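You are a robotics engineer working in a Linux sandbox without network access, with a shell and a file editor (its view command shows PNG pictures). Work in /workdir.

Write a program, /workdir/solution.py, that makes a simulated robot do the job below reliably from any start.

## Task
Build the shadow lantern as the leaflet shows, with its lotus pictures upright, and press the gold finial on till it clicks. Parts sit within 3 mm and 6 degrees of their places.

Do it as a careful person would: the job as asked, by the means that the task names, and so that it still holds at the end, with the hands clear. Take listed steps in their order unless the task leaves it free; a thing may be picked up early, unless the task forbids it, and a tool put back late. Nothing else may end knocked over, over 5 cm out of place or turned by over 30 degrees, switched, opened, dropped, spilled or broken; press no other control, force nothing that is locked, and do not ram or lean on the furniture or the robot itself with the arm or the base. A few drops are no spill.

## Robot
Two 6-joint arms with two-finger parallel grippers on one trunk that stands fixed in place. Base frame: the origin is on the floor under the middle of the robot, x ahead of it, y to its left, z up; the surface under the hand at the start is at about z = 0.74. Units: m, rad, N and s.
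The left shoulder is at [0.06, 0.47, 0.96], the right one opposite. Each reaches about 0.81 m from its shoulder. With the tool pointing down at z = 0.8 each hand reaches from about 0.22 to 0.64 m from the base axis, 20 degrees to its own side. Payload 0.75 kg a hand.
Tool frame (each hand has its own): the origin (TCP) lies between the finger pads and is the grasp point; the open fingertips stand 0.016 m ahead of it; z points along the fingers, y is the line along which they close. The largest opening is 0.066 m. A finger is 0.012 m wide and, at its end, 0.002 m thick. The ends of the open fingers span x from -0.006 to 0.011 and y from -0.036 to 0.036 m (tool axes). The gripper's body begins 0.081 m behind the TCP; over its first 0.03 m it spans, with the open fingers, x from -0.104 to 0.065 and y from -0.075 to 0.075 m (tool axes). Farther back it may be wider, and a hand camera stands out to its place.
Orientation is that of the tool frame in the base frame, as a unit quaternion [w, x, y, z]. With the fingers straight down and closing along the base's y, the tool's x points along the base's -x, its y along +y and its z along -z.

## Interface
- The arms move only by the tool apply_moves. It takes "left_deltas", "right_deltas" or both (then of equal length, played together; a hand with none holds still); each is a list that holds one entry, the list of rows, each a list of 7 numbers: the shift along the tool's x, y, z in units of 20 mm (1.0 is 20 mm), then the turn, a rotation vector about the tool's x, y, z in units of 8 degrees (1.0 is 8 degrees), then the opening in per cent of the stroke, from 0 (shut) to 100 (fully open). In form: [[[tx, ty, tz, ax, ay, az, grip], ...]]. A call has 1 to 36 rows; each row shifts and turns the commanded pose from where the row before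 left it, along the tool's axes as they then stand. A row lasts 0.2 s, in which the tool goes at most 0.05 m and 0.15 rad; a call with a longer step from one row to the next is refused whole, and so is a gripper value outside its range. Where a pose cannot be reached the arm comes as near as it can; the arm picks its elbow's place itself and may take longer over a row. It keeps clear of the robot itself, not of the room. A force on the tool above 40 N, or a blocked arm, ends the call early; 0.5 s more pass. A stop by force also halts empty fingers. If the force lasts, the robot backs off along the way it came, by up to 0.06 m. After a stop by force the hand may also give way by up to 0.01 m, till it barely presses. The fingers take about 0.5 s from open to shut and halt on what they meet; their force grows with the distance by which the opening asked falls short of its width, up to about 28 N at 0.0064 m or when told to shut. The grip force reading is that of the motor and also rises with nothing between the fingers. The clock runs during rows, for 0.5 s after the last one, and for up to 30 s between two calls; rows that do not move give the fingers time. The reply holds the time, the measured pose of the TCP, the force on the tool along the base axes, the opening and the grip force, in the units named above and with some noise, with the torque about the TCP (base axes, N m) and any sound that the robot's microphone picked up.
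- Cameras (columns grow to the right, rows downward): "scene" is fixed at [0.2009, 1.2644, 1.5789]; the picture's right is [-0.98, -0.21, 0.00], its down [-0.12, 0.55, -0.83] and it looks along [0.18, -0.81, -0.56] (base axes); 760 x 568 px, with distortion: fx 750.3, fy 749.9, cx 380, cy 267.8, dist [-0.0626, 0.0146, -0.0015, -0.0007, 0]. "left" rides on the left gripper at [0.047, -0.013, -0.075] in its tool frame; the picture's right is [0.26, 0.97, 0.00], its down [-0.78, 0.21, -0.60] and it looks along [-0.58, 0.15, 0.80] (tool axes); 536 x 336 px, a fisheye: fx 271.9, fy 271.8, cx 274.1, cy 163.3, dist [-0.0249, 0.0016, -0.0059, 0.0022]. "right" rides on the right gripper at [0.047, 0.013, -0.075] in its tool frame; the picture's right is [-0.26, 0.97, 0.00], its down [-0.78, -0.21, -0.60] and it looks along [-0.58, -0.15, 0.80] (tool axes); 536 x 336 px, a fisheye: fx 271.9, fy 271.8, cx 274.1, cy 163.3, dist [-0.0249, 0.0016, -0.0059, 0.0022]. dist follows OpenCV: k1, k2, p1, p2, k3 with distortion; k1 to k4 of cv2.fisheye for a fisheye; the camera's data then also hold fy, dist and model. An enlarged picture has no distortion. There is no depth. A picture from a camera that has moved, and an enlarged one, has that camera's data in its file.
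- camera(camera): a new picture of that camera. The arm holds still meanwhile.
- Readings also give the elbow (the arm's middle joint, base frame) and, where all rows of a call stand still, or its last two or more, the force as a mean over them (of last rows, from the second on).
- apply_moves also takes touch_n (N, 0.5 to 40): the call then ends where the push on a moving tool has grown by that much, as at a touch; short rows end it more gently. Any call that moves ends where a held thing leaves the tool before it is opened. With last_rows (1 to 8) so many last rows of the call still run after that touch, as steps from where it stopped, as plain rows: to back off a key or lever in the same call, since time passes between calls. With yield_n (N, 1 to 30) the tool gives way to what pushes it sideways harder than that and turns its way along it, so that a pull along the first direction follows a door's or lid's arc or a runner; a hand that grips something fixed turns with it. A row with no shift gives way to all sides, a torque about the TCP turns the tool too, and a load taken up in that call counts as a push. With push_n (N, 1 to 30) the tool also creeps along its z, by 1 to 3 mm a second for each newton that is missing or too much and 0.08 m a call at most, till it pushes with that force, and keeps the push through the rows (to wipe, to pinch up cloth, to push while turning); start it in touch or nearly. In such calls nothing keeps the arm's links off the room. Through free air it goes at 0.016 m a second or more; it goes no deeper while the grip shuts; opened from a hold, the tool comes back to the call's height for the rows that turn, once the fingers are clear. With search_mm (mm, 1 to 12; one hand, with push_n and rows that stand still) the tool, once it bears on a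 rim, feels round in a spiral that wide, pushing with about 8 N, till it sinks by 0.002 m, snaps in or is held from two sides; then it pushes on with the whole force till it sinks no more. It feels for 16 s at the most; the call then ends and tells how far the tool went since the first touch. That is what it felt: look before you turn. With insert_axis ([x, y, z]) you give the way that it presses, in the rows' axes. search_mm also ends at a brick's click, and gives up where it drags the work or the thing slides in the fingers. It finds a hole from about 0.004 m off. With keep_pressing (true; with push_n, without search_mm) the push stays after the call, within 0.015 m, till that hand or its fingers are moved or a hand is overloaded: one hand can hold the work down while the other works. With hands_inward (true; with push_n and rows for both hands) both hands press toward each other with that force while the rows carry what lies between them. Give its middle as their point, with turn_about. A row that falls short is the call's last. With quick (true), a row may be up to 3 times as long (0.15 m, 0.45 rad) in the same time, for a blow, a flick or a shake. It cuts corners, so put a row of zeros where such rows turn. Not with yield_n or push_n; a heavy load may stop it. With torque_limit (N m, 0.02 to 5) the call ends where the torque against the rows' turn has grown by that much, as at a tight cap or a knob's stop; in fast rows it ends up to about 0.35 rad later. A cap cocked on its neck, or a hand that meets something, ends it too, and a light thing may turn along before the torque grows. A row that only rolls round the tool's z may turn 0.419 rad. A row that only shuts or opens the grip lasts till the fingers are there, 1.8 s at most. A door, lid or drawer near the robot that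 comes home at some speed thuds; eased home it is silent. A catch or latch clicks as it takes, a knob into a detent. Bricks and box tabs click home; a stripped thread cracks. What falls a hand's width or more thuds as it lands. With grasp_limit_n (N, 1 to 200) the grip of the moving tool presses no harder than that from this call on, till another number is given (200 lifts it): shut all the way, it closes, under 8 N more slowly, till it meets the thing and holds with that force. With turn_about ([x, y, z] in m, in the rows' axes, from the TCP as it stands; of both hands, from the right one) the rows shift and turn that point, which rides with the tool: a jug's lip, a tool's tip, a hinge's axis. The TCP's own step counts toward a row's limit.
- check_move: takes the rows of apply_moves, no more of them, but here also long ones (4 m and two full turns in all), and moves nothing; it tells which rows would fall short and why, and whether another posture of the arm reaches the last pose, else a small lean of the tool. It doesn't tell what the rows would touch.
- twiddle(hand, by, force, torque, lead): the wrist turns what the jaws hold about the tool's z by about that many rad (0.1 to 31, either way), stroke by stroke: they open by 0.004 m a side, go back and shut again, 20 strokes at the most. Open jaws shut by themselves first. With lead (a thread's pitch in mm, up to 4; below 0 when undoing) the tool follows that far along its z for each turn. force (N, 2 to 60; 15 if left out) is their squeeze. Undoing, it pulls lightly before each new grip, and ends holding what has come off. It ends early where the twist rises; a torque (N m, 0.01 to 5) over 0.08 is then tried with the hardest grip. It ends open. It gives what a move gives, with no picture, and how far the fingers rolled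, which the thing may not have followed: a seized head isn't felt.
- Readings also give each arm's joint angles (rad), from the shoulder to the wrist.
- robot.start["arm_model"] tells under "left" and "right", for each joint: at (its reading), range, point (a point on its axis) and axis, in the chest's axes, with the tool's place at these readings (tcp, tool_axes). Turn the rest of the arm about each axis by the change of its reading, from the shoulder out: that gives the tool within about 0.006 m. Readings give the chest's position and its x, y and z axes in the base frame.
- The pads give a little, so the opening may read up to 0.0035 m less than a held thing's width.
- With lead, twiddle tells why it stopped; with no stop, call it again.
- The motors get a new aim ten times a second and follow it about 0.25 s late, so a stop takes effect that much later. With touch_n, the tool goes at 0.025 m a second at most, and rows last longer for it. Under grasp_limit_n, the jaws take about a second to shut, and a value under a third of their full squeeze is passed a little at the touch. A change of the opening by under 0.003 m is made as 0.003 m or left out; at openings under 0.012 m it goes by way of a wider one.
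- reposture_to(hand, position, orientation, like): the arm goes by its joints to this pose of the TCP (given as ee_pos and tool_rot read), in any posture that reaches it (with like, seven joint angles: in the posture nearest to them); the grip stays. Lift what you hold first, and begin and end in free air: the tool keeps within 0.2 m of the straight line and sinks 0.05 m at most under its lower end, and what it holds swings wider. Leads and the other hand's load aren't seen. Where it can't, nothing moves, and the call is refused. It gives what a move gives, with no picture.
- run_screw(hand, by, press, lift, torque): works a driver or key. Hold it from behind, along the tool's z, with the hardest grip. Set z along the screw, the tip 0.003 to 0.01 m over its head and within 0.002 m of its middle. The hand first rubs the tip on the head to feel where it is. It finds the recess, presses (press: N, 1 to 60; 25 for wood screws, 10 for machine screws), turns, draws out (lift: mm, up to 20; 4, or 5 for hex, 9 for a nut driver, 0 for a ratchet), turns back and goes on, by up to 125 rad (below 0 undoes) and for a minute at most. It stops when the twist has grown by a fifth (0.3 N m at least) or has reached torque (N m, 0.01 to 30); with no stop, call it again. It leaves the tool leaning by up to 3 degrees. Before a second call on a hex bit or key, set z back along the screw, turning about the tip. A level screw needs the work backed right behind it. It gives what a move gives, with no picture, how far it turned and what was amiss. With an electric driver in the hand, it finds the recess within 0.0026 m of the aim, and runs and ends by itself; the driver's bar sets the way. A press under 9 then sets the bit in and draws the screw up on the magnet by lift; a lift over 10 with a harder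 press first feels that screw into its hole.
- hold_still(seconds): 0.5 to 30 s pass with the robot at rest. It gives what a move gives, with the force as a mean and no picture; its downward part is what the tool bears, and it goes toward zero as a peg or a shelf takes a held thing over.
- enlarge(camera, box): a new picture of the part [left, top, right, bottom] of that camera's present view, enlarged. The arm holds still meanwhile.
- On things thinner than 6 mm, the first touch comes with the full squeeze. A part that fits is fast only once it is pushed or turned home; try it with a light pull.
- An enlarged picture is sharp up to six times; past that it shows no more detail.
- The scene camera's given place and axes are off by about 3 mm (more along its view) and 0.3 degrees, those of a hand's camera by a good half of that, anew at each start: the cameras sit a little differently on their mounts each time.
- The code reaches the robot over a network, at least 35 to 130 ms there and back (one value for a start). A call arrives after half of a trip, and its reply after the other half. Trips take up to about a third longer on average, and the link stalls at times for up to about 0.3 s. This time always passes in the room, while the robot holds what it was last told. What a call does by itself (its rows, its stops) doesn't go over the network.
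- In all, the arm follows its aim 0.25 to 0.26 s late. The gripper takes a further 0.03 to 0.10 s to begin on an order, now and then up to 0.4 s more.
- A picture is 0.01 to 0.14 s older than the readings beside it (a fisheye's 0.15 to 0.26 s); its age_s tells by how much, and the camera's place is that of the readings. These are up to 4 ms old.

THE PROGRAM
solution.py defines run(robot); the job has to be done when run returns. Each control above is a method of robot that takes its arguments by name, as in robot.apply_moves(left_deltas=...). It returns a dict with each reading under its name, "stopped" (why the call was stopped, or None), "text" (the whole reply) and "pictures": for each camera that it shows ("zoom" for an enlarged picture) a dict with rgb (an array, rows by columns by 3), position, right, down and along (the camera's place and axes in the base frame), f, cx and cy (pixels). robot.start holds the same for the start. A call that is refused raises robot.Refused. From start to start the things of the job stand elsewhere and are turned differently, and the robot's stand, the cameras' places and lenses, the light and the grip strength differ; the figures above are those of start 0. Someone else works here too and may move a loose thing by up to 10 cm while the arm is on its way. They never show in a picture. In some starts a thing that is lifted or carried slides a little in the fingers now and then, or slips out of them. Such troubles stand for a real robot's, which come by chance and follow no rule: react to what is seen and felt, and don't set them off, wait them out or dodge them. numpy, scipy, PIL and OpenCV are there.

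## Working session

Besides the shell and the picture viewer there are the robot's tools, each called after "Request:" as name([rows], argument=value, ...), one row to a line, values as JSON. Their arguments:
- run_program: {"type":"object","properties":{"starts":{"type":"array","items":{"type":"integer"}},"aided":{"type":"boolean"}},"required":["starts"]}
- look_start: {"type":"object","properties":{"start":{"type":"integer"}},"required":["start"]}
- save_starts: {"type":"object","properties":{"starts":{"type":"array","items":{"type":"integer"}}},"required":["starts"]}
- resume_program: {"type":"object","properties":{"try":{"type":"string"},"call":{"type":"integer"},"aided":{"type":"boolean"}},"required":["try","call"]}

Start 0 reads:
clock: 0.0
left_ee_pos: [0.4198, 0.2428, 0.9906]
left_tool_rot: [-0.01, 0.002, 1.0, 0.005]
left_contact_force: [-1.2, -0.3, 0.1]
left_moment: [0.02, 0.01, -0.01]
left_width: 0.066
left_grip_force: 0.2
left_joint angles: [0.562, 0.255, 0.0, 1.466, 0.002, 1.443, 0.559]
left_elbow: [0.1729, 0.3991, 1.235]
right_ee_pos: [0.3446, -0.0702, 0.9797]
right_tool_rot: [-0.007, -0.003, 1.0, -0.009]
right_contact_force: [0.0, 0.5, 0.3]
right_moment: [-0.03, 0.0, -0.03]
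right_width: 0.066
right_grip_force: 0.0
right_joint angles: [0.951, 0.499, 0.0, 1.124, 0.002, 1.543, 0.944]
right_elbow: [0.174, -0.3101, 1.195]
chest position: [0.0001, 0.0001, 0.9599]
chest axes: [[1.0, 0.0, 0.0], [0.0, 1.0, 0.0], [0.0, 0.0, 1.0]]
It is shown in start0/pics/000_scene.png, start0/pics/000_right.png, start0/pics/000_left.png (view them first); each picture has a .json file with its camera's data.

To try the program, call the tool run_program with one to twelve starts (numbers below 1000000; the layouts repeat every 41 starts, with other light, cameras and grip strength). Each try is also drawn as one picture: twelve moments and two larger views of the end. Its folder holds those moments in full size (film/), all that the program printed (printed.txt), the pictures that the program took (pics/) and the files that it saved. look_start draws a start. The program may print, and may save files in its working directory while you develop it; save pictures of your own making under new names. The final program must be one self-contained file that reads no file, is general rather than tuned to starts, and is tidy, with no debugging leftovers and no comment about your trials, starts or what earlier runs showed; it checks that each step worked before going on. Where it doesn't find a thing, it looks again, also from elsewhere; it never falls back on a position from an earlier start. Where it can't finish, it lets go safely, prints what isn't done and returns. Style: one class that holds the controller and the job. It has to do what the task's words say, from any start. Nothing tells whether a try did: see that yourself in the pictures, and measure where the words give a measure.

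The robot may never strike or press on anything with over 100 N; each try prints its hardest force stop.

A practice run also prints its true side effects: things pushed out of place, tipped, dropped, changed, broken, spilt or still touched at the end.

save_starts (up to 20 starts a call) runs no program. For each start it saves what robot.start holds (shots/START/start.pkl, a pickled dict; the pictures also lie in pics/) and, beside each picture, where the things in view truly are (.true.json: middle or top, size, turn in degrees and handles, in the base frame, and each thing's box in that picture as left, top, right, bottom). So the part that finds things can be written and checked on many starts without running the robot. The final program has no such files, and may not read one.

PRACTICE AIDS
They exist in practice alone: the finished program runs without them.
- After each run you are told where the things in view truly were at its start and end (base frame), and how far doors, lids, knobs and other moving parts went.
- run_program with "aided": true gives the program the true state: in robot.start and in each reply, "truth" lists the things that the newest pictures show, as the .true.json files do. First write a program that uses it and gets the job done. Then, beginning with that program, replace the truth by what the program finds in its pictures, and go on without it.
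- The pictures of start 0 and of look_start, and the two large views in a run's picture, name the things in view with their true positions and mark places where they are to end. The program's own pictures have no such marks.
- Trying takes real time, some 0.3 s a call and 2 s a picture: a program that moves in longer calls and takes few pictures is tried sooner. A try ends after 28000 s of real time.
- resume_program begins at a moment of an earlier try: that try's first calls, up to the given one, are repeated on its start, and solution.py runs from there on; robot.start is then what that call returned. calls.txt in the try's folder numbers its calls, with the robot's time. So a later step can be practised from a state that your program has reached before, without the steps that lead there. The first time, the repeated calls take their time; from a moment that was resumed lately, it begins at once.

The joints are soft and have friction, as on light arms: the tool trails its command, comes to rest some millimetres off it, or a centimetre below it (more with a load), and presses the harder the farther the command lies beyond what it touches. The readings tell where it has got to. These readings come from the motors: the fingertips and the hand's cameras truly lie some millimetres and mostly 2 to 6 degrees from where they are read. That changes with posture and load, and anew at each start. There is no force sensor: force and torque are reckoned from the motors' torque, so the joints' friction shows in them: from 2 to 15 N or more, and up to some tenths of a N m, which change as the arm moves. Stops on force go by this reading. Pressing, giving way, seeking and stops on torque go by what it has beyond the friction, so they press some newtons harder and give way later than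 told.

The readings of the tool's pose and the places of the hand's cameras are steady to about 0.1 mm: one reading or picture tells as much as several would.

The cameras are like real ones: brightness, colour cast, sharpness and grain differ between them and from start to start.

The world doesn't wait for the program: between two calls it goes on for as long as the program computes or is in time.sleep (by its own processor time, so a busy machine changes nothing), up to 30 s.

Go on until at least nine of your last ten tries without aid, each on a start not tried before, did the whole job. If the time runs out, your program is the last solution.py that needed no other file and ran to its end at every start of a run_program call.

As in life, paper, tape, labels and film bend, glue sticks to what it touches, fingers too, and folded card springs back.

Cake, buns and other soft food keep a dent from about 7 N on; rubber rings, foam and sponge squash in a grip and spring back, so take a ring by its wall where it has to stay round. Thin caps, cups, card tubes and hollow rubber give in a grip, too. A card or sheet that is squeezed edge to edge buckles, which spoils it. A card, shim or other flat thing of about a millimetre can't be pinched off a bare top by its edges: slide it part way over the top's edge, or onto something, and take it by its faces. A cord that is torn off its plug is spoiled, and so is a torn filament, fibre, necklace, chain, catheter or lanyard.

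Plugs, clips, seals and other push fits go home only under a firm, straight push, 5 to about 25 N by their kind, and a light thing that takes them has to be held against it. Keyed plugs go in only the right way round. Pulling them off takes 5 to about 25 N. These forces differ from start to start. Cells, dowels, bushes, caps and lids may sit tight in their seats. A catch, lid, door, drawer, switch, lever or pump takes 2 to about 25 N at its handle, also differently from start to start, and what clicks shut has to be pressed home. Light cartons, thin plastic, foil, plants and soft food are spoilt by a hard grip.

```bash
cd /workdir; ls -laR . | head -50; for f in start0/pics/*.json; do echo $f; cat $f; echo; done; nproc; free -g; python3 -c "import cv2, scipy, numpy; print(cv2.__version__, scipy.__version__, numpy.__version__)"; pip list 2>/dev/null
```

```text
.:
total 16
drwxr-xr-x  4 agent agent 4096 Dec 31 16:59 .
drwxr-xr-x 22 root  root  4096 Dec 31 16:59 ..
drwxr-xr-x  2 agent agent 4096 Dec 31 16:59 pics
drwxr-xr-x  3 agent agent 4096 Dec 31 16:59 start0

./pics:
total 8
drwxr-xr-x 2 agent agent 4096 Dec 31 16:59 .
drwxr-xr-x 4 agent agent 4096 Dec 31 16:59 ..

./start0:
total 12
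drwxr-xr-x 3 agent agent 4096 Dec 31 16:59 .
drwxr-xr-x 4 agent agent 4096 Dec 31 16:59 ..
drwxr-xr-x 2 agent agent 4096 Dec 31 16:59 pics

./start0/pics:
total 1232
drwxr-xr-x 2 agent agent   4096 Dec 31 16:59 .
drwxr-xr-x 3 agent agent   4096 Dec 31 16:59 ..
-rw-r--r-- 1 agent agent    273 Jan  1  1970 000_left.json
-rw-r--r-- 1 agent agent 319603 Jan  1  1970 000_left.png
-rw-r--r-- 1 agent agent    278 Jan  1  1970 000_right.json
-rw-r--r-- 1 agent agent 260149 Jan  1  1970 000_right.png
-rw-r--r-- 1 agent agent    278 Jan  1  1970 000_scene.json
-rw-r--r-- 1 agent agent 651408 Jan  1  1970 000_scene.png
start0/pics/000_left.json
{"position": [0.3737, 0.23, 1.0659], "right": [-0.2537, 0.9672, 0.0154], "down": [0.7876, 0.1973, 0.5839], "along": [0.5616, 0.1603, -0.8117], "f": 271.9, "cx": 274.1, "cy": 163.3, "fy": 271.8, "dist": [-0.0249, 0.0016, -0.0059, 0.0022], "model": "fisheye", "age_s": 0.227}
start0/pics/000_right.json
{"position": [0.2985, -0.0571, 1.0553], "right": [0.2491, 0.9682, -0.0206], "down": [0.7858, -0.1897, 0.5888], "along": [0.5661, -0.1628, -0.8081], "f": 271.9, "cx": 274.1, "cy": 163.3, "fy": 271.8, "dist": [-0.0249, 0.0016, -0.0059, 0.0022], "model": "fisheye", "age_s": 0.252}
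start0/pics/000_scene.json
{"position": [0.2009, 1.2644, 1.5789], "right": [-0.9769, -0.2139, 0.0], "down": [-0.1199, 0.5478, -0.828], "along": [0.1771, -0.8088, -0.5608], "f": 750.3, "cx": 380.0, "cy": 267.8, "fy": 749.9, "dist": [-0.0626, 0.0146, -0.0015, -0.0007, 0], "model": "radial", "age_s": 0.043}
2
               total        used        free      shared  buff/cache   available
Mem:               3           0           3           0           0           3
Swap:              0           0           0
4.12.0 1.16.1 2.3.5
```

View /workdir/start0/pics/000_scene.png

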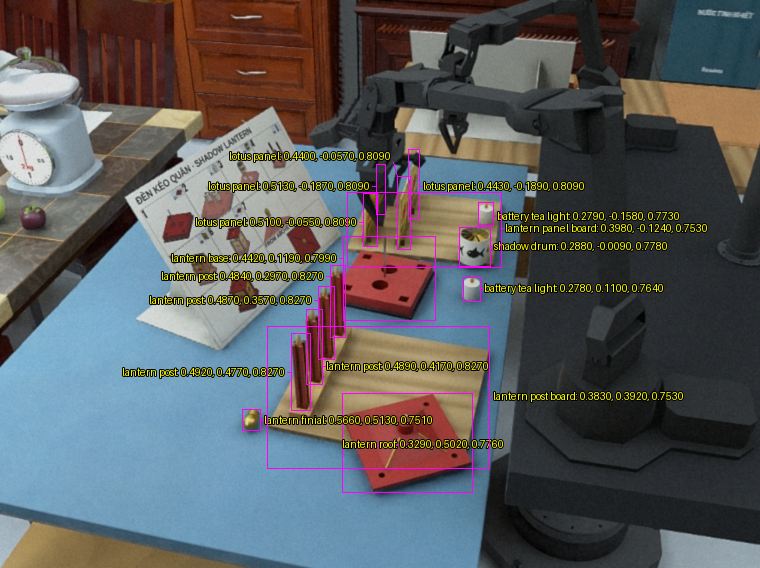

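View /workdir/start0/pics/000_right.png

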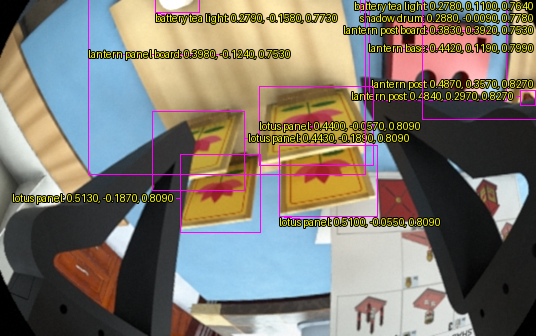

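View /workdir/start0/pics/000_left.png

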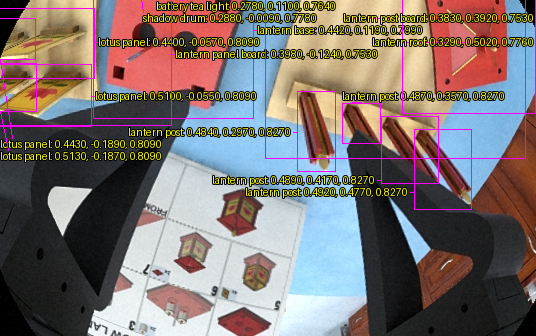

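Request:
save_starts(starts=[0,1,2,3,4,5,6,7,8,9,10,11,12,13,14,15,16,17,18,19])

```text
shots/0: start.pkl, pics/000_scene.true.json, pics/000_right.true.json, pics/000_left.true.json
shots/1: start.pkl, pics/000_scene.true.json, pics/000_right.true.json, pics/000_left.true.json
shots/2: start.pkl, pics/000_scene.true.json, pics/000_right.true.json, pics/000_left.true.json
shots/3: start.pkl, pics/000_scene.true.json, pics/000_right.true.json, pics/000_left.true.json
shots/4: start.pkl, pics/000_scene.true.json, pics/000_right.true.json, pics/000_left.true.json
shots/5: start.pkl, pics/000_scene.true.json, pics/000_right.true.json, pics/000_left.true.json
shots/6: start.pkl, pics/000_scene.true.json, pics/000_right.true.json, pics/000_left.true.json
shots/7: start.pkl, pics/000_scene.true.json, pics/000_right.true.json, pics/000_left.true.json
shots/8: start.pkl, pics/000_scene.true.json, pics/000_right.true.json, pics/000_left.true.json
shots/9: start.pkl, pics/000_scene.true.json, pics/000_right.true.json, pics/000_left.true.json
shots/10: start.pkl, pics/000_scene.true.json, pics/000_right.true.json, pics/000_left.true.json
shots/11: start.pkl, pics/000_scene.true.json, pics/000_right.true.json, pics/000_left.true.json
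shots/12: start.pkl, pics/000_scene.true.json, pics/000_right.true.json, pics/000_left.true.json
shots/13: start.pkl, pics/000_scene.true.json, pics/000_right.true.json, pics/000_left.true.json
shots/14: start.pkl, pics/000_scene.true.json, pics/000_right.true.json, pics/000_left.true.json
shots/15: start.pkl, pics/000_scene.true.json, pics/000_right.true.json, pics/000_left.true.json
shots/16: start.pkl, pics/000_scene.true.json, pics/000_right.true.json, pics/000_left.true.json
shots/17: start.pkl, pics/000_scene.true.json, pics/000_right.true.json, pics/000_left.true.json
shots/18: start.pkl, pics/000_scene.true.json, pics/000_right.true.json, pics/000_left.true.json
shots/19: start.pkl, pics/000_scene.true.json, pics/000_right.true.json, pics/000_left.true.json
```

```bash
cd /workdir; ls -R shots/0; cat shots/0/pics/000_scene.true.json; python3 -c "
import pickle
d=pickle.load(open('shots/0/start.pkl','rb'))
for k,v in d.items():
    if k=='pictures':
        for c,p in v.items():
            print(c,{a:(b if a!='rgb' else b.shape) for a,b in p.items()})
    else: print(k,repr(v))
"
```

```text
shots/0:
pics
start.pkl

shots/0/pics:
000_left.json
000_left.png
000_left.true.json
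000_right.json
000_right.png
000_right.true.json
000_scene.json
000_scene.png
000_scene.true.json
{"time_s": 0.0, "things": [{"name": "lantern base", "centre": [0.442, 0.119, 0.799], "size": [0.156, 0.156, 0.118], "yaw": -97.0, "tilt": 0, "foot_top_z": [0.74, 0.858], "box": [343, 236, 435, 320]}, {"name": "lantern post", "centre": [0.492, 0.477, 0.827], "size": [0.016, 0.016, 0.155], "yaw": -92.0, "tilt": 0, "foot_top_z": [0.75, 0.905], "box": [291, 333, 310, 410]}, {"name": "lantern post", "centre": [0.489, 0.417, 0.827], "size": [0.016, 0.016, 0.155], "yaw": -92.0, "tilt": 0, "foot_top_z": [0.75, 0.905], "box": [306, 309, 322, 384]}, {"name": "lantern post", "centre": [0.487, 0.357, 0.827], "size": [0.016, 0.016, 0.155], "yaw": -92.0, "tilt": 0, "foot_top_z": [0.75, 0.905], "box": [318, 286, 334, 359]}, {"name": "lantern post", "centre": [0.484, 0.297, 0.827], "size": [0.016, 0.016, 0.155], "yaw": -92.0, "tilt": 0, "foot_top_z": [0.75, 0.905], "box": [330, 265, 345, 337]}, {"name": "lantern roof", "centre": [0.329, 0.502, 0.776], "size": [0.148, 0.148, 0.053], "yaw": -149.0, "tilt": 0, "foot_top_z": [0.75, 0.803], "box": [342, 393, 472, 492]}, {"name": "lotus panel", "centre": [0.44, -0.057, 0.809], "size": [0.101, 0.004, 0.118], "yaw": -89.0, "tilt": 2, "foot_top_z": [0.75, 0.868], "box": [397, 176, 410, 249]}, {"name": "lotus panel", "centre": [0.443, -0.189, 0.809], "size": [0.101, 0.004, 0.118], "yaw": -89.0, "tilt": 2, "foot_top_z": [0.75, 0.868], "box": [408, 149, 419, 218]}, {"name": "lotus panel", "centre": [0.51, -0.055, 0.809], "size": [0.101, 0.004, 0.118], "yaw": -89.0, "tilt": 2, "foot_top_z": [0.75, 0.868], "box": [363, 193, 377, 246]}, {"name": "lotus panel", "centre": [0.513, -0.187, 0.809], "size": [0.101, 0.004, 0.118], "yaw": -89.0, "tilt": 2, "foot_top_z":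 [0.75, 0.868], "box": [376, 164, 385, 214]}, {"name": "battery tea light", "centre": [0.278, 0.11, 0.764], "size": [0.03, 0.03, 0.047], "yaw": 93.0, "tilt": 0, "foot_top_z": [0.74, 0.787], "box": [463, 277, 480, 301]}, {"name": "battery tea light", "centre": [0.279, -0.158, 0.773], "size": [0.03, 0.03, 0.047], "yaw": -43.0, "tilt": 0, "foot_top_z": [0.75, 0.797], "box": [478, 202, 493, 225]}, {"name": "shadow drum", "centre": [0.288, -0.009, 0.778], "size": [0.058, 0.058, 0.056], "yaw": 61.0, "tilt": 0, "foot_top_z": [0.75, 0.806], "box": [459, 227, 490, 266]}, {"name": "lantern finial", "centre": [0.566, 0.513, 0.751], "size": [0.022, 0.022, 0.034], "yaw": 2.0, "tilt": 90, "foot_top_z": [0.738, 0.764], "box": [242, 409, 260, 430]}, {"name": "lantern panel board", "centre": [0.398, -0.124, 0.753], "size": [0.26, 0.3, 0.026], "yaw": -89.0, "tilt": 0, "foot_top_z": [0.74, 0.766], "box": [347, 192, 501, 267]}, {"name": "lantern post board", "centre": [0.383, 0.392, 0.753], "size": [0.26, 0.3, 0.026], "yaw": -92.0, "tilt": 0, "foot_top_z": [0.74, 0.766], "box": [267, 326, 489, 468]}]}stopped None
text 'clock: 0.0\nleft_ee_pos: [0.4198, 0.2428, 0.9906]\nleft_tool_rot: [-0.01, 0.002, 1.0, 0.005]\nleft_contact_force: [-1.2, -0.3, 0.1]\nleft_moment: [0.02, 0.01, -0.01]\nleft_width: 0.066\nleft_grip_force: 0.2\nleft_joint angles: [0.562, 0.255, 0.0, 1.466, 0.002, 1.443, 0.559]\nleft_elbow: [0.1729, 0.3991, 1.235]\nright_ee_pos: [0.3446, -0.0702, 0.9797]\nright_tool_rot: [-0.007, -0.003, 1.0, -0.009]\nright_contact_force: [0.0, 0.5, 0.3]\nright_moment: [-0.03, 0.0, -0.03]\nright_width: 0.066\nright_grip_force: 0.0\nright_joint angles: [0.951, 0.499, 0.0, 1.124, 0.002, 1.543, 0.944]\nright_elbow: [0.174, -0.3101, 1.195]\nchest position: [0.0001, 0.0001, 0.9599]\nchest axes: [[1.0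, 0.0, 0.0], [0.0, 1.0, 0.0], [0.0, 0.0, 1.0]]'
clock 0.0
left_ee_pos [0.4198, 0.2428, 0.9906]
left_tool_rot [-0.01, 0.002, 1.0, 0.005]
left_contact_force [-1.2, -0.3, 0.1]
left_moment [0.02, 0.01, -0.01]
left_width 0.066
left_grip_force 0.2
left_joint angles [0.562, 0.255, 0.0, 1.466, 0.002, 1.443, 0.559]
left_elbow [0.1729, 0.3991, 1.235]
right_ee_pos [0.3446, -0.0702, 0.9797]
right_tool_rot [-0.007, -0.003, 1.0, -0.009]
right_contact_force [0.0, 0.5, 0.3]
right_moment [-0.03, 0.0, -0.03]
right_width 0.066
right_grip_force 0.0
right_joint angles [0.951, 0.499, 0.0, 1.124, 0.002, 1.543, 0.944]
right_elbow [0.174, -0.3101, 1.195]
chest position [0.0001, 0.0001, 0.9599]
chest axes [[1.0, 0.0, 0.0], [0.0, 1.0, 0.0], [0.0, 0.0, 1.0]]
scene {'position': array([0.2009, 1.2644, 1.5789]), 'right': array([-0.9769, -0.2139,  0.    ]), 'down': array([-0.1199,  0.5478, -0.828 ]), 'along': array([ 0.1771, -0.8088, -0.5608]), 'f': 750.3, 'cx': 380.0, 'cy': 267.8, 'fy': 749.9, 'dist': array([-0.0626,  0.0146, -0.0015, -0.0007,  0.    ]), 'model': 'radial', 'age_s': 0.043, 'rgb': (568, 760, 3)}
right {'position': array([ 0.2985, -0.0571,  1.0553]), 'right': array([ 0.2491,  0.9682, -0.0206]), 'down': array([ 0.7858, -0.1897,  0.5888]), 'along': array([ 0.5661, -0.1628, -0.8081]), 'f': 271.9, 'cx': 274.1, 'cy': 163.3, 'fy': 271.8, 'dist': array([-0.0249,  0.0016, -0.0059,  0.0022]), 'model': 'fisheye', 'age_s': 0.252, 'rgb': (336, 536, 3)}
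left {'position': array([0.3737, 0.23  , 1.0659]), 'right': array([-0.2537,  0.9672,  0.0154]), 'down': array([0.7876, 0.1973, 0.5839]), 'along': array([ 0.5616,  0.1603, -0.8117]), 'f': 271.9, 'cx': 274.1, 'cy': 163.3, 'fy': 271.8, 'dist': array([-0.0249,  0.0016, -0.0059,  0.0022]), 'model': 'fisheye', 'age_s': 0.227, 'rgb': (336, 536, 3)}
arm_model {'left': {'at': [0.56269, 0.25482, 0.00017, 1.46608, 0.0014, 1.44304, 0.55903], 'range': [[-3.05433, 3.05433], [-1.81514, 1.22173], [0.0, 0.0], [0.03491, 3.10669], [-3.05433, 3.05433], [-1.8326, 2.19911], [-3.05433, 3.05433]], 'point': [[0.06, 0.47, -0.048], [0.06, 0.47, 0.0], [0.06, 0.47, 0.0], [0.1727, 0.3989, 0.2753], [0.34, 0.2934, 0.2454], [0.4236, 0.2407, 0.2304], [0.4215, 0.2418, 0.1257]], 'axis': [[0.0, 0.0, -1.0], [0.5335, 0.8458, 0.0], [0.0, 0.0, 0.0], [0.5335, 0.8458, 0.0], [-0.8363, 0.5275, 0.1496], [0.5333, 0.8459, -0.0014], [0.0197, -0.0108, 0.9997]], 'slides': [False, False, False, False, False, False, False], 'tcp': [0.4197, 0.2428, 0.0307], 'tool_axes': [[-0.9998, 0.0026, 0.019], [0.0028, 0.9999, 0.0107], [-0.0189, 0.0108, -0.9998]]}, 'right': {'at': [0.95173, 0.49899, 0.0, 1.12347, 0.00175, 1.54252, 0.94457], 'range': [[-3.05433, 3.05433], [-1.81514, 1.22173], [0.0, 0.0], [0.03491, 3.10669], [-3.05433, 3.05433], [-1.8326, 2.19911], [-3.05433, 3.05433]], 'point': [[0.06, -0.47, -0.0481], [0.06, -0.47, 0.0], [0.06, -0.47, 0.0], [0.1736, -0.3105, 0.2349], [0.2895, -0.1478, 0.2246], [0.3475, -0.0665, 0.2194], [0.3459, -0.0683, 0.1147]], 'axis': [[0.0, 0.0, 1.0], [-0.8145, 0.5802, 0.0], [0.0, 0.0, 0.0], [-0.8145, 0.5802, 0.0], [0.5794, 0.8134, -0.0516], [-0.8144, 0.5803, 0.0018], [-0.015, -0.018, -0.9997]], 'slides': [False, False, False, False, False, False, False], 'tcp': [0.3445, -0.0701, 0.0197], 'tool_axes':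 [[-0.9999, -0.0063, 0.0143], [-0.0066, 0.9998, -0.0179], [-0.0142, -0.018, -0.9997]]}}
```

Request:
save_starts(starts=[20,21,22,23,24,25,26,27,28,29])

```text
shots/20: start.pkl, pics/000_scene.true.json, pics/000_right.true.json, pics/000_left.true.json
shots/21: start.pkl, pics/000_scene.true.json, pics/000_right.true.json, pics/000_left.true.json
shots/22: start.pkl, pics/000_scene.true.json, pics/000_right.true.json, pics/000_left.true.json
shots/23: start.pkl, pics/000_scene.true.json, pics/000_right.true.json, pics/000_left.true.json
shots/24: start.pkl, pics/000_scene.true.json, pics/000_right.true.json, pics/000_left.true.json
shots/25: start.pkl, pics/000_scene.true.json, pics/000_right.true.json, pics/000_left.true.json
shots/26: start.pkl, pics/000_scene.true.json, pics/000_right.true.json, pics/000_left.true.json
start 27: the simulator could not run this start; take another
shots/28: start.pkl, pics/000_scene.true.json, pics/000_right.true.json, pics/000_left.true.json
shots/29: start.pkl, pics/000_scene.true.json, pics/000_right.true.json, pics/000_left.true.json
```

```bash
cd /workdir; mkdir -p tmp; cat > tmp/mont.py <<'E'
import sys, cv2, numpy as np
def mont(files, out, cols=2, scale=1.0):
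    ims=[cv2.imread(f) for f in files]
    ims=[cv2.resize(i,None,fx=scale,fy=scale,interpolation=cv2.INTER_AREA if scale<1 else cv2.INTER_CUBIC) for i in ims]
    h=max(i.shape[0] for i in ims); w=max(i.shape[1] for i in ims)
    rows=(len(ims)+cols-1)//cols
    M=np.zeros((rows*h,cols*w,3),np.uint8)
    for k,i in enumerate(ims):
        M[k//cols*h:k//cols*h+i.shape[0],k%cols*w:k%cols*w+i.shape[1]]=i
    cv2.imwrite(out,M)
if __name__=='__main__':
    mont(sys.argv[4:],sys.argv[1],int(sys.argv[2]),float(sys.argv[3]))
E
python3 tmp/mont.py tmp/m.png 2 1 shots/{0,1,2,3}/pics/000_scene.png
python3 - <<'E'
import json,pickle,glob
for s in range(30):
    try: t=json.load(open(f'shots/{s}/pics/000_scene.true.json'))
    except: continue
    d=pickle.load(open(f'shots/{s}/start.pkl','rb'))
    print('==',s,'cam',d['pictures']['scene']['position'],d['pictures']['scene']['f'],d['pictures']['scene']['rgb'].shape,d['chest position'],d['left_ee_pos'],d['right_ee_pos'])
    if s<6:
      for x in t['things']:
        print('   ',x['name'],x['centre'],x['size'],x['yaw'],x['tilt'],x['foot_top_z'])
E
```

```text
== 0 cam [0.2009 1.2644 1.5789] 750.3 (568, 760, 3) [0.0001, 0.0001, 0.9599] [0.4198, 0.2428, 0.9906] [0.3446, -0.0702, 0.9797]
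    lantern base [0.442, 0.119, 0.799] [0.156, 0.156, 0.118] -97.0 0 [0.74, 0.858]
    lantern post [0.492, 0.477, 0.827] [0.016, 0.016, 0.155] -92.0 0 [0.75, 0.905]
    lantern post [0.489, 0.417, 0.827] [0.016, 0.016, 0.155] -92.0 0 [0.75, 0.905]
    lantern post [0.487, 0.357, 0.827] [0.016, 0.016, 0.155] -92.0 0 [0.75, 0.905]
    lantern post [0.484, 0.297, 0.827] [0.016, 0.016, 0.155] -92.0 0 [0.75, 0.905]
    lantern roof [0.329, 0.502, 0.776] [0.148, 0.148, 0.053] -149.0 0 [0.75, 0.803]
    lotus panel [0.44, -0.057, 0.809] [0.101, 0.004, 0.118] -89.0 2 [0.75, 0.868]
    lotus panel [0.443, -0.189, 0.809] [0.101, 0.004, 0.118] -89.0 2 [0.75, 0.868]
    lotus panel [0.51, -0.055, 0.809] [0.101, 0.004, 0.118] -89.0 2 [0.75, 0.868]
    lotus panel [0.513, -0.187, 0.809] [0.101, 0.004, 0.118] -89.0 2 [0.75, 0.868]
    battery tea light [0.278, 0.11, 0.764] [0.03, 0.03, 0.047] 93.0 0 [0.74, 0.787]
    battery tea light [0.279, -0.158, 0.773] [0.03, 0.03, 0.047] -43.0 0 [0.75, 0.797]
    shadow drum [0.288, -0.009, 0.778] [0.058, 0.058, 0.056] 61.0 0 [0.75, 0.806]
    lantern finial [0.566, 0.513, 0.751] [0.022, 0.022, 0.034] 2.0 90 [0.738, 0.764]
    lantern panel board [0.398, -0.124, 0.753] [0.26, 0.3, 0.026] -89.0 0 [0.74, 0.766]
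    lantern post board [0.383, 0.392, 0.753] [0.26, 0.3, 0.026] -92.0 0 [0.74, 0.766]
== 1 cam [-0.1638 -0.6171  1.9245] 750.3 (568, 760, 3) [-0.0001, 0.0001, 0.9598] [0.2842, 0.0529, 1.069] [0.373, -0.3681, 1.0114]
    lantern base [0.388, -0.009, 0.799] [0.156, 0.156, 0.118] -95.0 0 [0.74, 0.858]
    lantern post [0.452, 0.328, 0.827] [0.016, 0.016, 0.155] -93.0 0 [0.75, 0.905]
    lantern post [0.448, 0.268, 0.827] [0.016, 0.016, 0.155] -93.0 0 [0.75, 0.905]
    lantern post [0.445, 0.208, 0.827] [0.016, 0.016, 0.155] -93.0 0 [0.75, 0.905]
    lantern post [0.441, 0.149, 0.827] [0.016, 0.016, 0.155] -93.0 0 [0.75, 0.905]
    lantern roof [0.276, 0.365, 0.776] [0.148, 0.148, 0.053] 30.0 0 [0.75, 0.803]
    lotus panel [0.371, -0.235, 0.809] [0.101, 0.004, 0.118] -91.0 2 [0.75, 0.868]
    lotus panel [0.369, -0.367, 0.809] [0.101, 0.004, 0.118] -91.0 2 [0.75, 0.868]
    lotus panel [0.441, -0.236, 0.809] [0.101, 0.004, 0.118] -91.0 2 [0.75, 0.868]
    lotus panel [0.439, -0.368, 0.809] [0.101, 0.004, 0.118] -91.0 2 [0.75, 0.868]
    battery tea light [0.559, -0.34, 0.764] [0.03, 0.03, 0.047] 67.0 0 [0.74, 0.787]
    battery tea light [0.335, -0.172, 0.773] [0.03, 0.03, 0.047] 40.0 0 [0.75, 0.797]
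    shadow drum [0.217, -0.223, 0.778] [0.058, 0.058, 0.056] 167.0 0 [0.75, 0.806]
    lantern finial [0.222, -0.003, 0.751] [0.022, 0.022, 0.034] -122.0 90 [0.736, 0.766]
    lantern panel board [0.327, -0.3, 0.753] [0.26, 0.3, 0.026] -91.0 0 [0.74, 0.766]
    lantern post board [0.342, 0.244, 0.753] [0.26, 0.3, 0.026] -93.0 0 [0.74, 0.766]
== 2 cam [-0.3771  1.0121  2.1332] 750.3 (568, 760, 3) [0.0, -0.0001, 0.96] [0.38, 0.1724, 0.9819] [0.3235, -0.1409, 1.0089]
    lantern base [0.447, 0.051, 0.799] [0.156, 0.156, 0.118] -93.0 0 [0.74, 0.858]
    lantern post [0.499, 0.44, 0.827] [0.016, 0.016, 0.155] -97.0 0 [0.75, 0.905]
    lantern post [0.491, 0.381, 0.827] [0.016, 0.016, 0.155] -97.0 0 [0.75, 0.905]
    lantern post [0.484, 0.321, 0.827] [0.016, 0.016, 0.155] -97.0 0 [0.75, 0.905]
    lantern post [0.476, 0.262, 0.827] [0.016, 0.016, 0.155] -97.0 0 [0.75, 0.905]
    lantern roof [0.357, 0.494, 0.776] [0.148, 0.148, 0.053] -96.0 0 [0.75, 0.803]
    lotus panel [0.428, -0.116, 0.809] [0.101, 0.004, 0.118] -89.0 2 [0.75, 0.868]
    lotus panel [0.431, -0.248, 0.809] [0.101, 0.004, 0.118] -89.0 2 [0.75, 0.868]
    lotus panel [0.498, -0.114, 0.809] [0.101, 0.004, 0.118] -89.0 2 [0.75, 0.868]
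    lotus panel [0.501, -0.246, 0.809] [0.101, 0.004, 0.118] -89.0 2 [0.75, 0.868]
    battery tea light [0.36, -0.231, 0.773] [0.03, 0.03, 0.047] 122.0 0 [0.75, 0.797]
    battery tea light [0.317, -0.007, 0.764] [0.03, 0.03, 0.047] -158.0 0 [0.74, 0.787]
    shadow drum [0.669, -0.227, 0.768] [0.058, 0.058, 0.056] -172.0 0 [0.74, 0.796]
    lantern finial [0.345, 0.241, 0.761] [0.022, 0.022, 0.034] -50.0 90 [0.748, 0.774]
    lantern panel board [0.386, -0.183, 0.753] [0.26, 0.3, 0.026] -89.0 0 [0.74, 0.766]
    lantern post board [0.383, 0.364, 0.753] [0.26, 0.3, 0.026] -97.0 0 [0.74, 0.766]
== 3 cam [-0.2598  0.7973  2.308 ] 750.3 (568, 760, 3) [-0.0001, 0.0, 0.9599] [0.3437, 0.0795, 1.0119] [0.3564, -0.2617, 0.979]
    lantern base [0.397, 0.012, 0.799] [0.156, 0.156, 0.118] -63.0 0 [0.74, 0.858]
    lantern post [0.45, 0.372, 0.827] [0.016, 0.016, 0.155] -92.0 0 [0.75, 0.905]
    lantern post [0.448, 0.312, 0.827] [0.016, 0.016, 0.155] -92.0 0 [0.75, 0.905]
    lantern post [0.446, 0.252, 0.827] [0.016, 0.016, 0.155] -92.0 0 [0.75, 0.905]
    lantern post [0.444, 0.192, 0.827] [0.016, 0.016, 0.155] -92.0 0 [0.75, 0.905]
    lantern roof [0.296, 0.409, 0.776] [0.148, 0.148, 0.053] -92.0 0 [0.75, 0.803]
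    lotus panel [0.394, -0.206, 0.809] [0.101, 0.004, 0.118] -91.0 2 [0.75, 0.868]
    lotus panel [0.391, -0.338, 0.809] [0.101, 0.004, 0.118] -91.0 2 [0.75, 0.868]
    lotus panel [0.464, -0.208, 0.809] [0.101, 0.004, 0.118] -91.0 2 [0.75, 0.868]
    lotus panel [0.461, -0.34, 0.809] [0.101, 0.004, 0.118] -91.0 2 [0.75, 0.868]
    battery tea light [0.284, -0.397, 0.773] [0.03, 0.03, 0.047] 139.0 0 [0.75, 0.797]
    battery tea light [0.227, -0.004, 0.764] [0.03, 0.03, 0.047] -51.0 0 [0.74, 0.787]
    shadow drum [0.523, -0.325, 0.773] [0.058, 0.058, 0.056] 1.0 12 [0.74, 0.807]
    lantern finial [0.403, 0.22, 0.761] [0.022, 0.022, 0.034] 45.0 90 [0.748, 0.774]
    lantern panel board [0.349, -0.271, 0.753] [0.26, 0.3, 0.026] -91.0 0 [0.74, 0.766]
    lantern post board [0.342, 0.286, 0.753] [0.26, 0.3, 0.026] -92.0 0 [0.74, 0.766]
== 4 cam [-0.0495  0.622   1.9214] 750.3 (568, 760, 3) [-0.0001, 0.0, 0.9599] [0.2801, 0.0702, 1.0527] [0.4551, -0.3223, 0.9906]
    lantern base [0.465, 0.015, 0.799] [0.156, 0.156, 0.118] -97.0 0 [0.74, 0.858]
    lantern post [0.491, 0.364, 0.827] [0.016, 0.016, 0.155] -92.0 0 [0.75, 0.905]
    lantern post [0.49, 0.304, 0.827] [0.016, 0.016, 0.155] -92.0 0 [0.75, 0.905]
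    lantern post [0.488, 0.244, 0.827] [0.016, 0.016, 0.155] -92.0 0 [0.75, 0.905]
    lantern post [0.486, 0.184, 0.827] [0.016, 0.016, 0.155] -92.0 0 [0.75, 0.905]
    lantern roof [0.321, 0.276, 0.776] [0.148, 0.148, 0.053] -109.0 0 [0.75, 0.803]
    lotus panel [0.43, -0.245, 0.809] [0.101, 0.004, 0.118] -85.0 2 [0.75, 0.868]
    lotus panel [0.442, -0.377, 0.809] [0.101, 0.004, 0.118] -85.0 2 [0.75, 0.868]
    lotus panel [0.5, -0.239, 0.809] [0.101, 0.004, 0.118] -85.0 2 [0.75, 0.868]
    lotus panel [0.512, -0.371, 0.809] [0.101, 0.004, 0.118] -85.0 2 [0.75, 0.868]
    battery tea light [0.283, -0.476, 0.764] [0.03, 0.03, 0.047] 34.0 0 [0.74, 0.787]
    battery tea light [0.353, -0.334, 0.773] [0.03, 0.03, 0.047] -31.0 0 [0.75, 0.797]
    shadow drum [0.281, -0.052, 0.768] [0.058, 0.058, 0.056] -177.0 0 [0.74, 0.796]
    lantern finial [0.444, 0.216, 0.761] [0.022, 0.022, 0.034] -126.0 90 [0.748, 0.774]
    lantern panel board [0.393, -0.315, 0.753] [0.26, 0.3, 0.026] -85.0 0 [0.74, 0.766]
    lantern post board [0.384, 0.277, 0.753] [0.26, 0.3, 0.026] -92.0 0 [0.74, 0.766]
== 5 cam [-0.2979  1.0102  2.2311] 750.3 (568, 760, 3) [0.0001, 0.0, 0.96] [0.3727, 0.1876, 0.9892] [0.2676, -0.1099, 1.0717]
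    lantern base [0.385, 0.119, 0.799] [0.156, 0.156, 0.118] -73.0 0 [0.74, 0.858]
    lantern post [0.426, 0.501, 0.827] [0.016, 0.016, 0.155] -90.0 0 [0.75, 0.905]
    lantern post [0.426, 0.441, 0.827] [0.016, 0.016, 0.155] -90.0 0 [0.75, 0.905]
    lantern post [0.427, 0.381, 0.827] [0.016, 0.016, 0.155] -90.0 0 [0.75, 0.905]
    lantern post [0.427, 0.321, 0.827] [0.016, 0.016, 0.155] -90.0 0 [0.75, 0.905]
    lantern roof [0.286, 0.474, 0.776] [0.148, 0.148, 0.053] -61.0 0 [0.75, 0.803]
    lotus panel [0.393, -0.074, 0.809] [0.101, 0.004, 0.118] -90.0 2 [0.75, 0.868]
    lotus panel [0.393, -0.206, 0.809] [0.101, 0.004, 0.118] -90.0 2 [0.75, 0.868]
    lotus panel [0.463, -0.074, 0.809] [0.101, 0.004, 0.118] -90.0 2 [0.75, 0.868]
    lotus panel [0.463, -0.206, 0.809] [0.101, 0.004, 0.118] -90.0 2 [0.75, 0.868]
    battery tea light [0.208, 0.058, 0.764] [0.03, 0.03, 0.047] -8.0 0 [0.74, 0.787]
    battery tea light [0.251, -0.257, 0.773] [0.03, 0.03, 0.047] 45.0 0 [0.75, 0.797]
    shadow drum [0.335, -0.331, 0.768] [0.058, 0.058, 0.056] 61.0 0 [0.74, 0.796]
    lantern finial [0.228, 0.222, 0.751] [0.022, 0.022, 0.034] 95.0 90 [0.736, 0.766]
    shadow lantern leaflet [0.655, 0.152, 0.873] [0.42, 0.193, 0.265] -89.0 0 [0.74, 1.005]
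    lantern post board [0.321, 0.411, 0.753] [0.26, 0.3, 0.026] -90.0 0 [0.74, 0.766]
== 6 cam [-0.0896  1.1943  1.5756] 750.3 (568, 760, 3) [0.0, 0.0001, 0.96] [0.383, 0.2588, 1.0217] [0.3501, -0.0303, 0.9889]
== 7 cam [-0.      0.4906  1.874 ] 651.7 (568, 760, 3) [-0.0001, 0.0001, 0.96] [0.3698, 0.6597, 1.057] [0.2148, -0.685, 0.997]
== 8 cam [-0.0853 -0.8149  2.3449] 750.3 (568, 760, 3) [0.0, 0.0001, 0.9601] [0.2688, 0.1067, 1.0573] [0.3186, -0.1527, 1.0142]
== 9 cam [0.067  0.8043 1.4896] 521.8 (568, 760, 3) [-0.0001, -0.0, 0.9599] [0.3146, 0.1632, 1.0615] [0.3355, -0.1102, 1.0218]
== 10 cam [-0.1816  1.0042  2.2581] 750.3 (568, 760, 3) [-0.0, 0.0001, 0.9598] [0.4229, 0.2976, 1.0029] [0.285, -0.0466, 1.0687]
== 11 cam [-0.3763  1.0507  2.0623] 750.3 (568, 760, 3) [0.0, -0.0002, 0.9598] [0.3397, 0.0981, 1.0289] [0.4048, -0.305, 1.0582]
== 12 cam [-0.5904  1.2601  1.728 ] 750.3 (568, 760, 3) [0.0, -0.0001, 0.96] [0.3558, 0.2193, 1.0585] [0.2761, -0.0851, 1.0709]
== 13 cam [0.1478 0.7797 1.4708] 522.6 (568, 760, 3) [0.0001, 0.0001, 0.9599] [0.3132, 0.1648, 1.0669] [0.3192, -0.1512, 1.035]
== 14 cam [0.1673 0.8734 1.4416] 584.1 (568, 760, 3) [-0.0003, -0.0001, 0.9601] [0.3377, 0.1051, 1.0469] [0.2619, -0.1246, 1.087]
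== 15 cam [-0.506  -1.3546  2.319 ] 750.3 (568, 760, 3) [0.0, 0.0, 0.96] [0.3173, 0.1579, 1.0413] [0.4184, -0.2118, 0.9869]
== 16 cam [ 0.0671 -1.0616  1.2398] 750.3 (568, 760, 3) [-0.0, 0.0, 0.9599] [0.3343, 0.7085, 1.066] [0.3055, -0.1778, 1.0787]
== 17 cam [-0.8916 -1.2744  2.1716] 750.3 (568, 760, 3) [0.0, 0.0, 0.9601] [0.3502, 0.0381, 0.9547] [0.3685, -0.2595, 1.0071]
== 18 cam [ 0.1827 -0.4048  1.6042] 546.4 (568, 760, 3) [0.0001, 0.0001, 0.96] [0.3644, 0.2034, 0.9822] [0.389, -0.1496, 0.956]
== 19 cam [-0.0822  0.3725  2.1404] 728.1 (568, 760, 3) [0.0002, -0.0002, 0.96] [0.3335, 0.1163, 1.0111] [0.3714, -0.1901, 1.0055]
== 20 cam [-0.096  -0.3784  1.6218] 654.7 (568, 760, 3) [-0.0001, -0.0, 0.9599] [0.282, 0.067, 1.0609] [0.3409, -0.2423, 0.9953]
== 21 cam [-0.2164  1.1181  2.1721] 750.3 (568, 760, 3) [-0.0001, 0.0, 0.96] [0.3418, 0.0889, 1.0237] [0.3121, -0.1678, 1.0799]
== 22 cam [-0.4368  1.1994  2.0221] 750.3 (568, 760, 3) [0.0002, -0.0001, 0.9598] [0.3898, 0.1495, 0.9567] [0.2641, -0.1195, 1.0838]
== 23 cam [0.1108 0.9907 1.1176] 712.3 (568, 760, 3) [-0.0001, 0.0, 0.96] [0.3262, 0.1369, 1.0264] [0.3724, -0.1879, 0.9909]
== 24 cam [0.0642 0.6582 1.6904] 501.0 (568, 760, 3) [-0.0, -0.0001, 0.9599] [0.3601, 0.6722, 0.9942] [0.3093, -0.1715, 1.0588]
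== 25 cam [0.0072 0.8736 1.4529] 511.5 (568, 760, 3) [0.0, 0.0001, 0.9599] [0.4006, 0.2368, 1.0208] [0.3279, -0.1316, 1.0259]
== 26 cam [ 0.3956 -0.6347  1.4068] 553.8 (568, 760, 3) [0.0001, -0.0, 0.9599] [0.3539, 0.2232, 1.0235] [0.3504, -0.0189, 0.9541]
== 28 cam [ 0.053  -0.1713  1.9708] 750.3 (568, 760, 3) [-0.0002, -0.0001, 0.9601] [0.348, 0.0555, 0.9832] [0.2849, -0.7543, 1.0234]
== 29 cam [-0.4277  1.212   2.0202] 750.3 (568, 760, 3) [0.0001, -0.0002, 0.9601] [0.3897, 0.6161, 0.9435] [0.3988, -0.3218, 0.9935]
```

View /workdir/tmp/m.png

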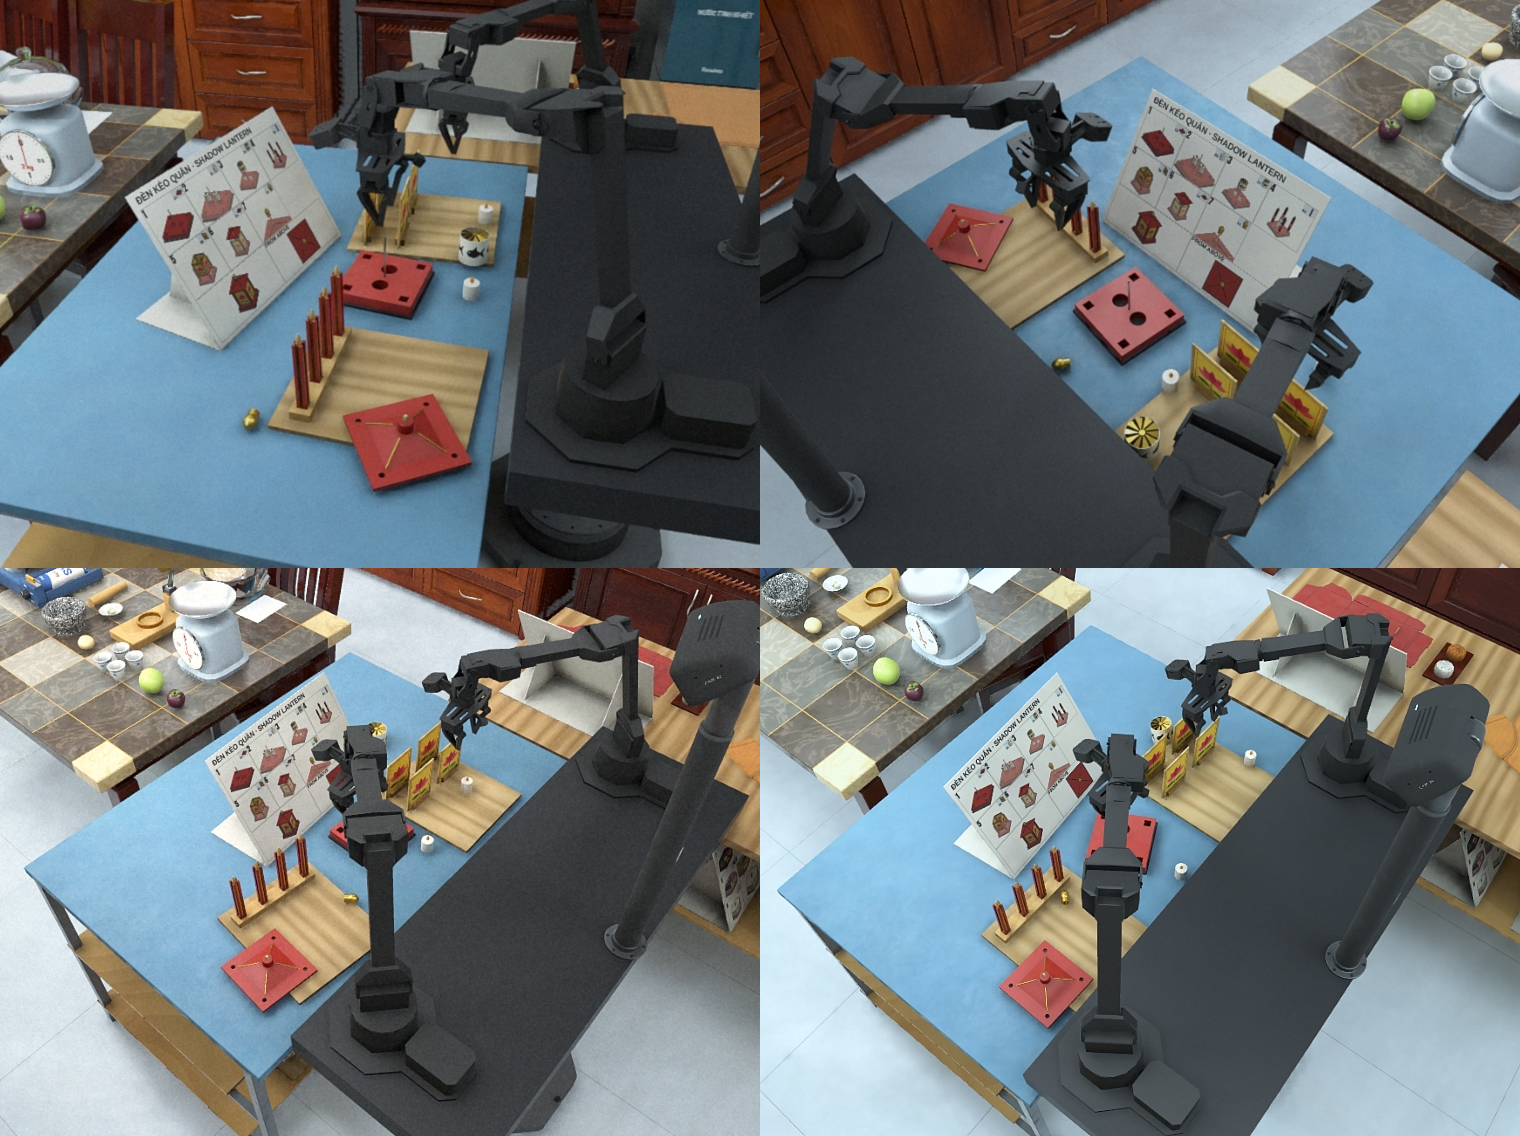

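```bash
cd /workdir; cat > solution.py <<'E'
import numpy as np, cv2, time
def run(robot):
    def z(name, box):
        r=robot.enlarge(camera='scene', box=box)
        p=r['pictures']['zoom']
        print(name, {k:(v if k!='rgb' else v.shape) for k,v in p.items()}, r['clock'])
        cv2.imwrite(name+'.png', p['rgb'][...,::-1])
    z('leaf',[340,80,580,320])
    z('l1',[350,110,470,230])
    z('l2',[440,130,570,250])
    z('l3',[345,160,465,280])
    z('l4',[420,200,550,320])
    z('base',[305,260,435,370])
    z('roof',[160,190,260,280])
    z('drum',[350,400,420,470])
    z('fin',[280,345,330,385])
    z('tea',[385,360,435,400])
    z('pan',[420,310,580,470])
    z('post',[260,160,370,280])
    r=robot.hold_still(seconds=0.5)
    print(r['text'])
    print([m for m in dir(robot) if not m.startswith('_')])
E
```

```text
(no output)
```

Request:
run_program(starts=[1])

```text
start 1: the program crashed; ended at 0 s after 1 calls; force stops 0; side effects: none; picture: runs/003_start1/film.png
truly, at the start (base frame, m): lantern base middle [0.388, -0.009, 0.799], turned -95.0 degrees; lantern post middle [0.452, 0.328, 0.827], turned -93.0 degrees; lantern post middle [0.448, 0.268, 0.827], turned -93.0 degrees; lantern post middle [0.445, 0.208, 0.827], turned -93.0 degrees; lantern post middle [0.441, 0.149, 0.827], turned -93.0 degrees; lantern roof middle [0.276, 0.365, 0.776], turned 30.0 degrees; lotus panel middle [0.371, -0.235, 0.809], turned -91.0 degrees; lotus panel middle [0.369, -0.367, 0.809], turned -91.0 degrees; lotus panel middle [0.441, -0.236, 0.809], turned -91.0 degrees; lotus panel middle [0.439, -0.368, 0.809], turned -91.0 degrees; battery tea light middle [0.559, -0.34, 0.764], turned 67.0 degrees; battery tea light middle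 [0.335, -0.172, 0.773], turned 40.0 degrees; shadow drum middle [0.217, -0.223, 0.778], turned 167.0 degrees; lantern finial middle [0.222, -0.003, 0.751], turned -122.0 degrees; lantern panel board middle [0.327, -0.3, 0.753], turned -91.0 degrees; lantern post board middle [0.342, 0.244, 0.753], turned -93.0 degrees
truly, at the end (base frame, m): lantern base middle [0.388, -0.009, 0.799], turned -95.0 degrees; lantern post middle [0.452, 0.328, 0.827], turned -93.0 degrees; lantern post middle [0.448, 0.268, 0.827], turned -93.0 degrees; lantern post middle [0.445, 0.208, 0.827], turned -93.0 degrees; lantern post middle [0.441, 0.149, 0.827], turned -93.0 degrees; lantern roof middle [0.276, 0.365, 0.776], turned 30.0 degrees; lotus panel middle [0.371, -0.235, 0.809], turned -91.0 degrees; lotus panel middle [0.369, -0.367, 0.809], turned -91.0 degrees; lotus panel middle [0.441, -0.236, 0.809], turned -91.0 degrees; lotus panel middle [0.439, -0.368, 0.809], turned -91.0 degrees; battery tea light middle [0.559, -0.34, 0.764], turned 67.0 degrees; battery tea light middle [0.335, -0.172, 0.773], turned 40.0 degrees; shadow drum middle [0.217, -0.223, 0.778], turned 167.0 degrees; lantern finial middle [0.222, -0.003, 0.751], turned -122.0 degrees; lantern panel board middle [0.327, -0.3, 0.753], turned -91.0 degrees; lantern post board middle [0.342, 0.244, 0.753], turned -93.0 degrees
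Traceback (most recent call last):
  File "solution.py", line 8, in run
    z('leaf',[340,80,580,320])
    ~^^^^^^^^^^^^^^^^^^^^^^^^^
  File "solution.py", line 6, in z
    print(name, {k:(v if k!='rgb' else v.shape) for k,v in p.items()}, r['clock'])
                                                                       ~^^^^^^^^^
KeyError: 'clock'
```

```bash
cd /workdir; sed -i "s/, r\['clock'\])/, list(r.keys()))/" solution.py
```

```text
(no output)
```

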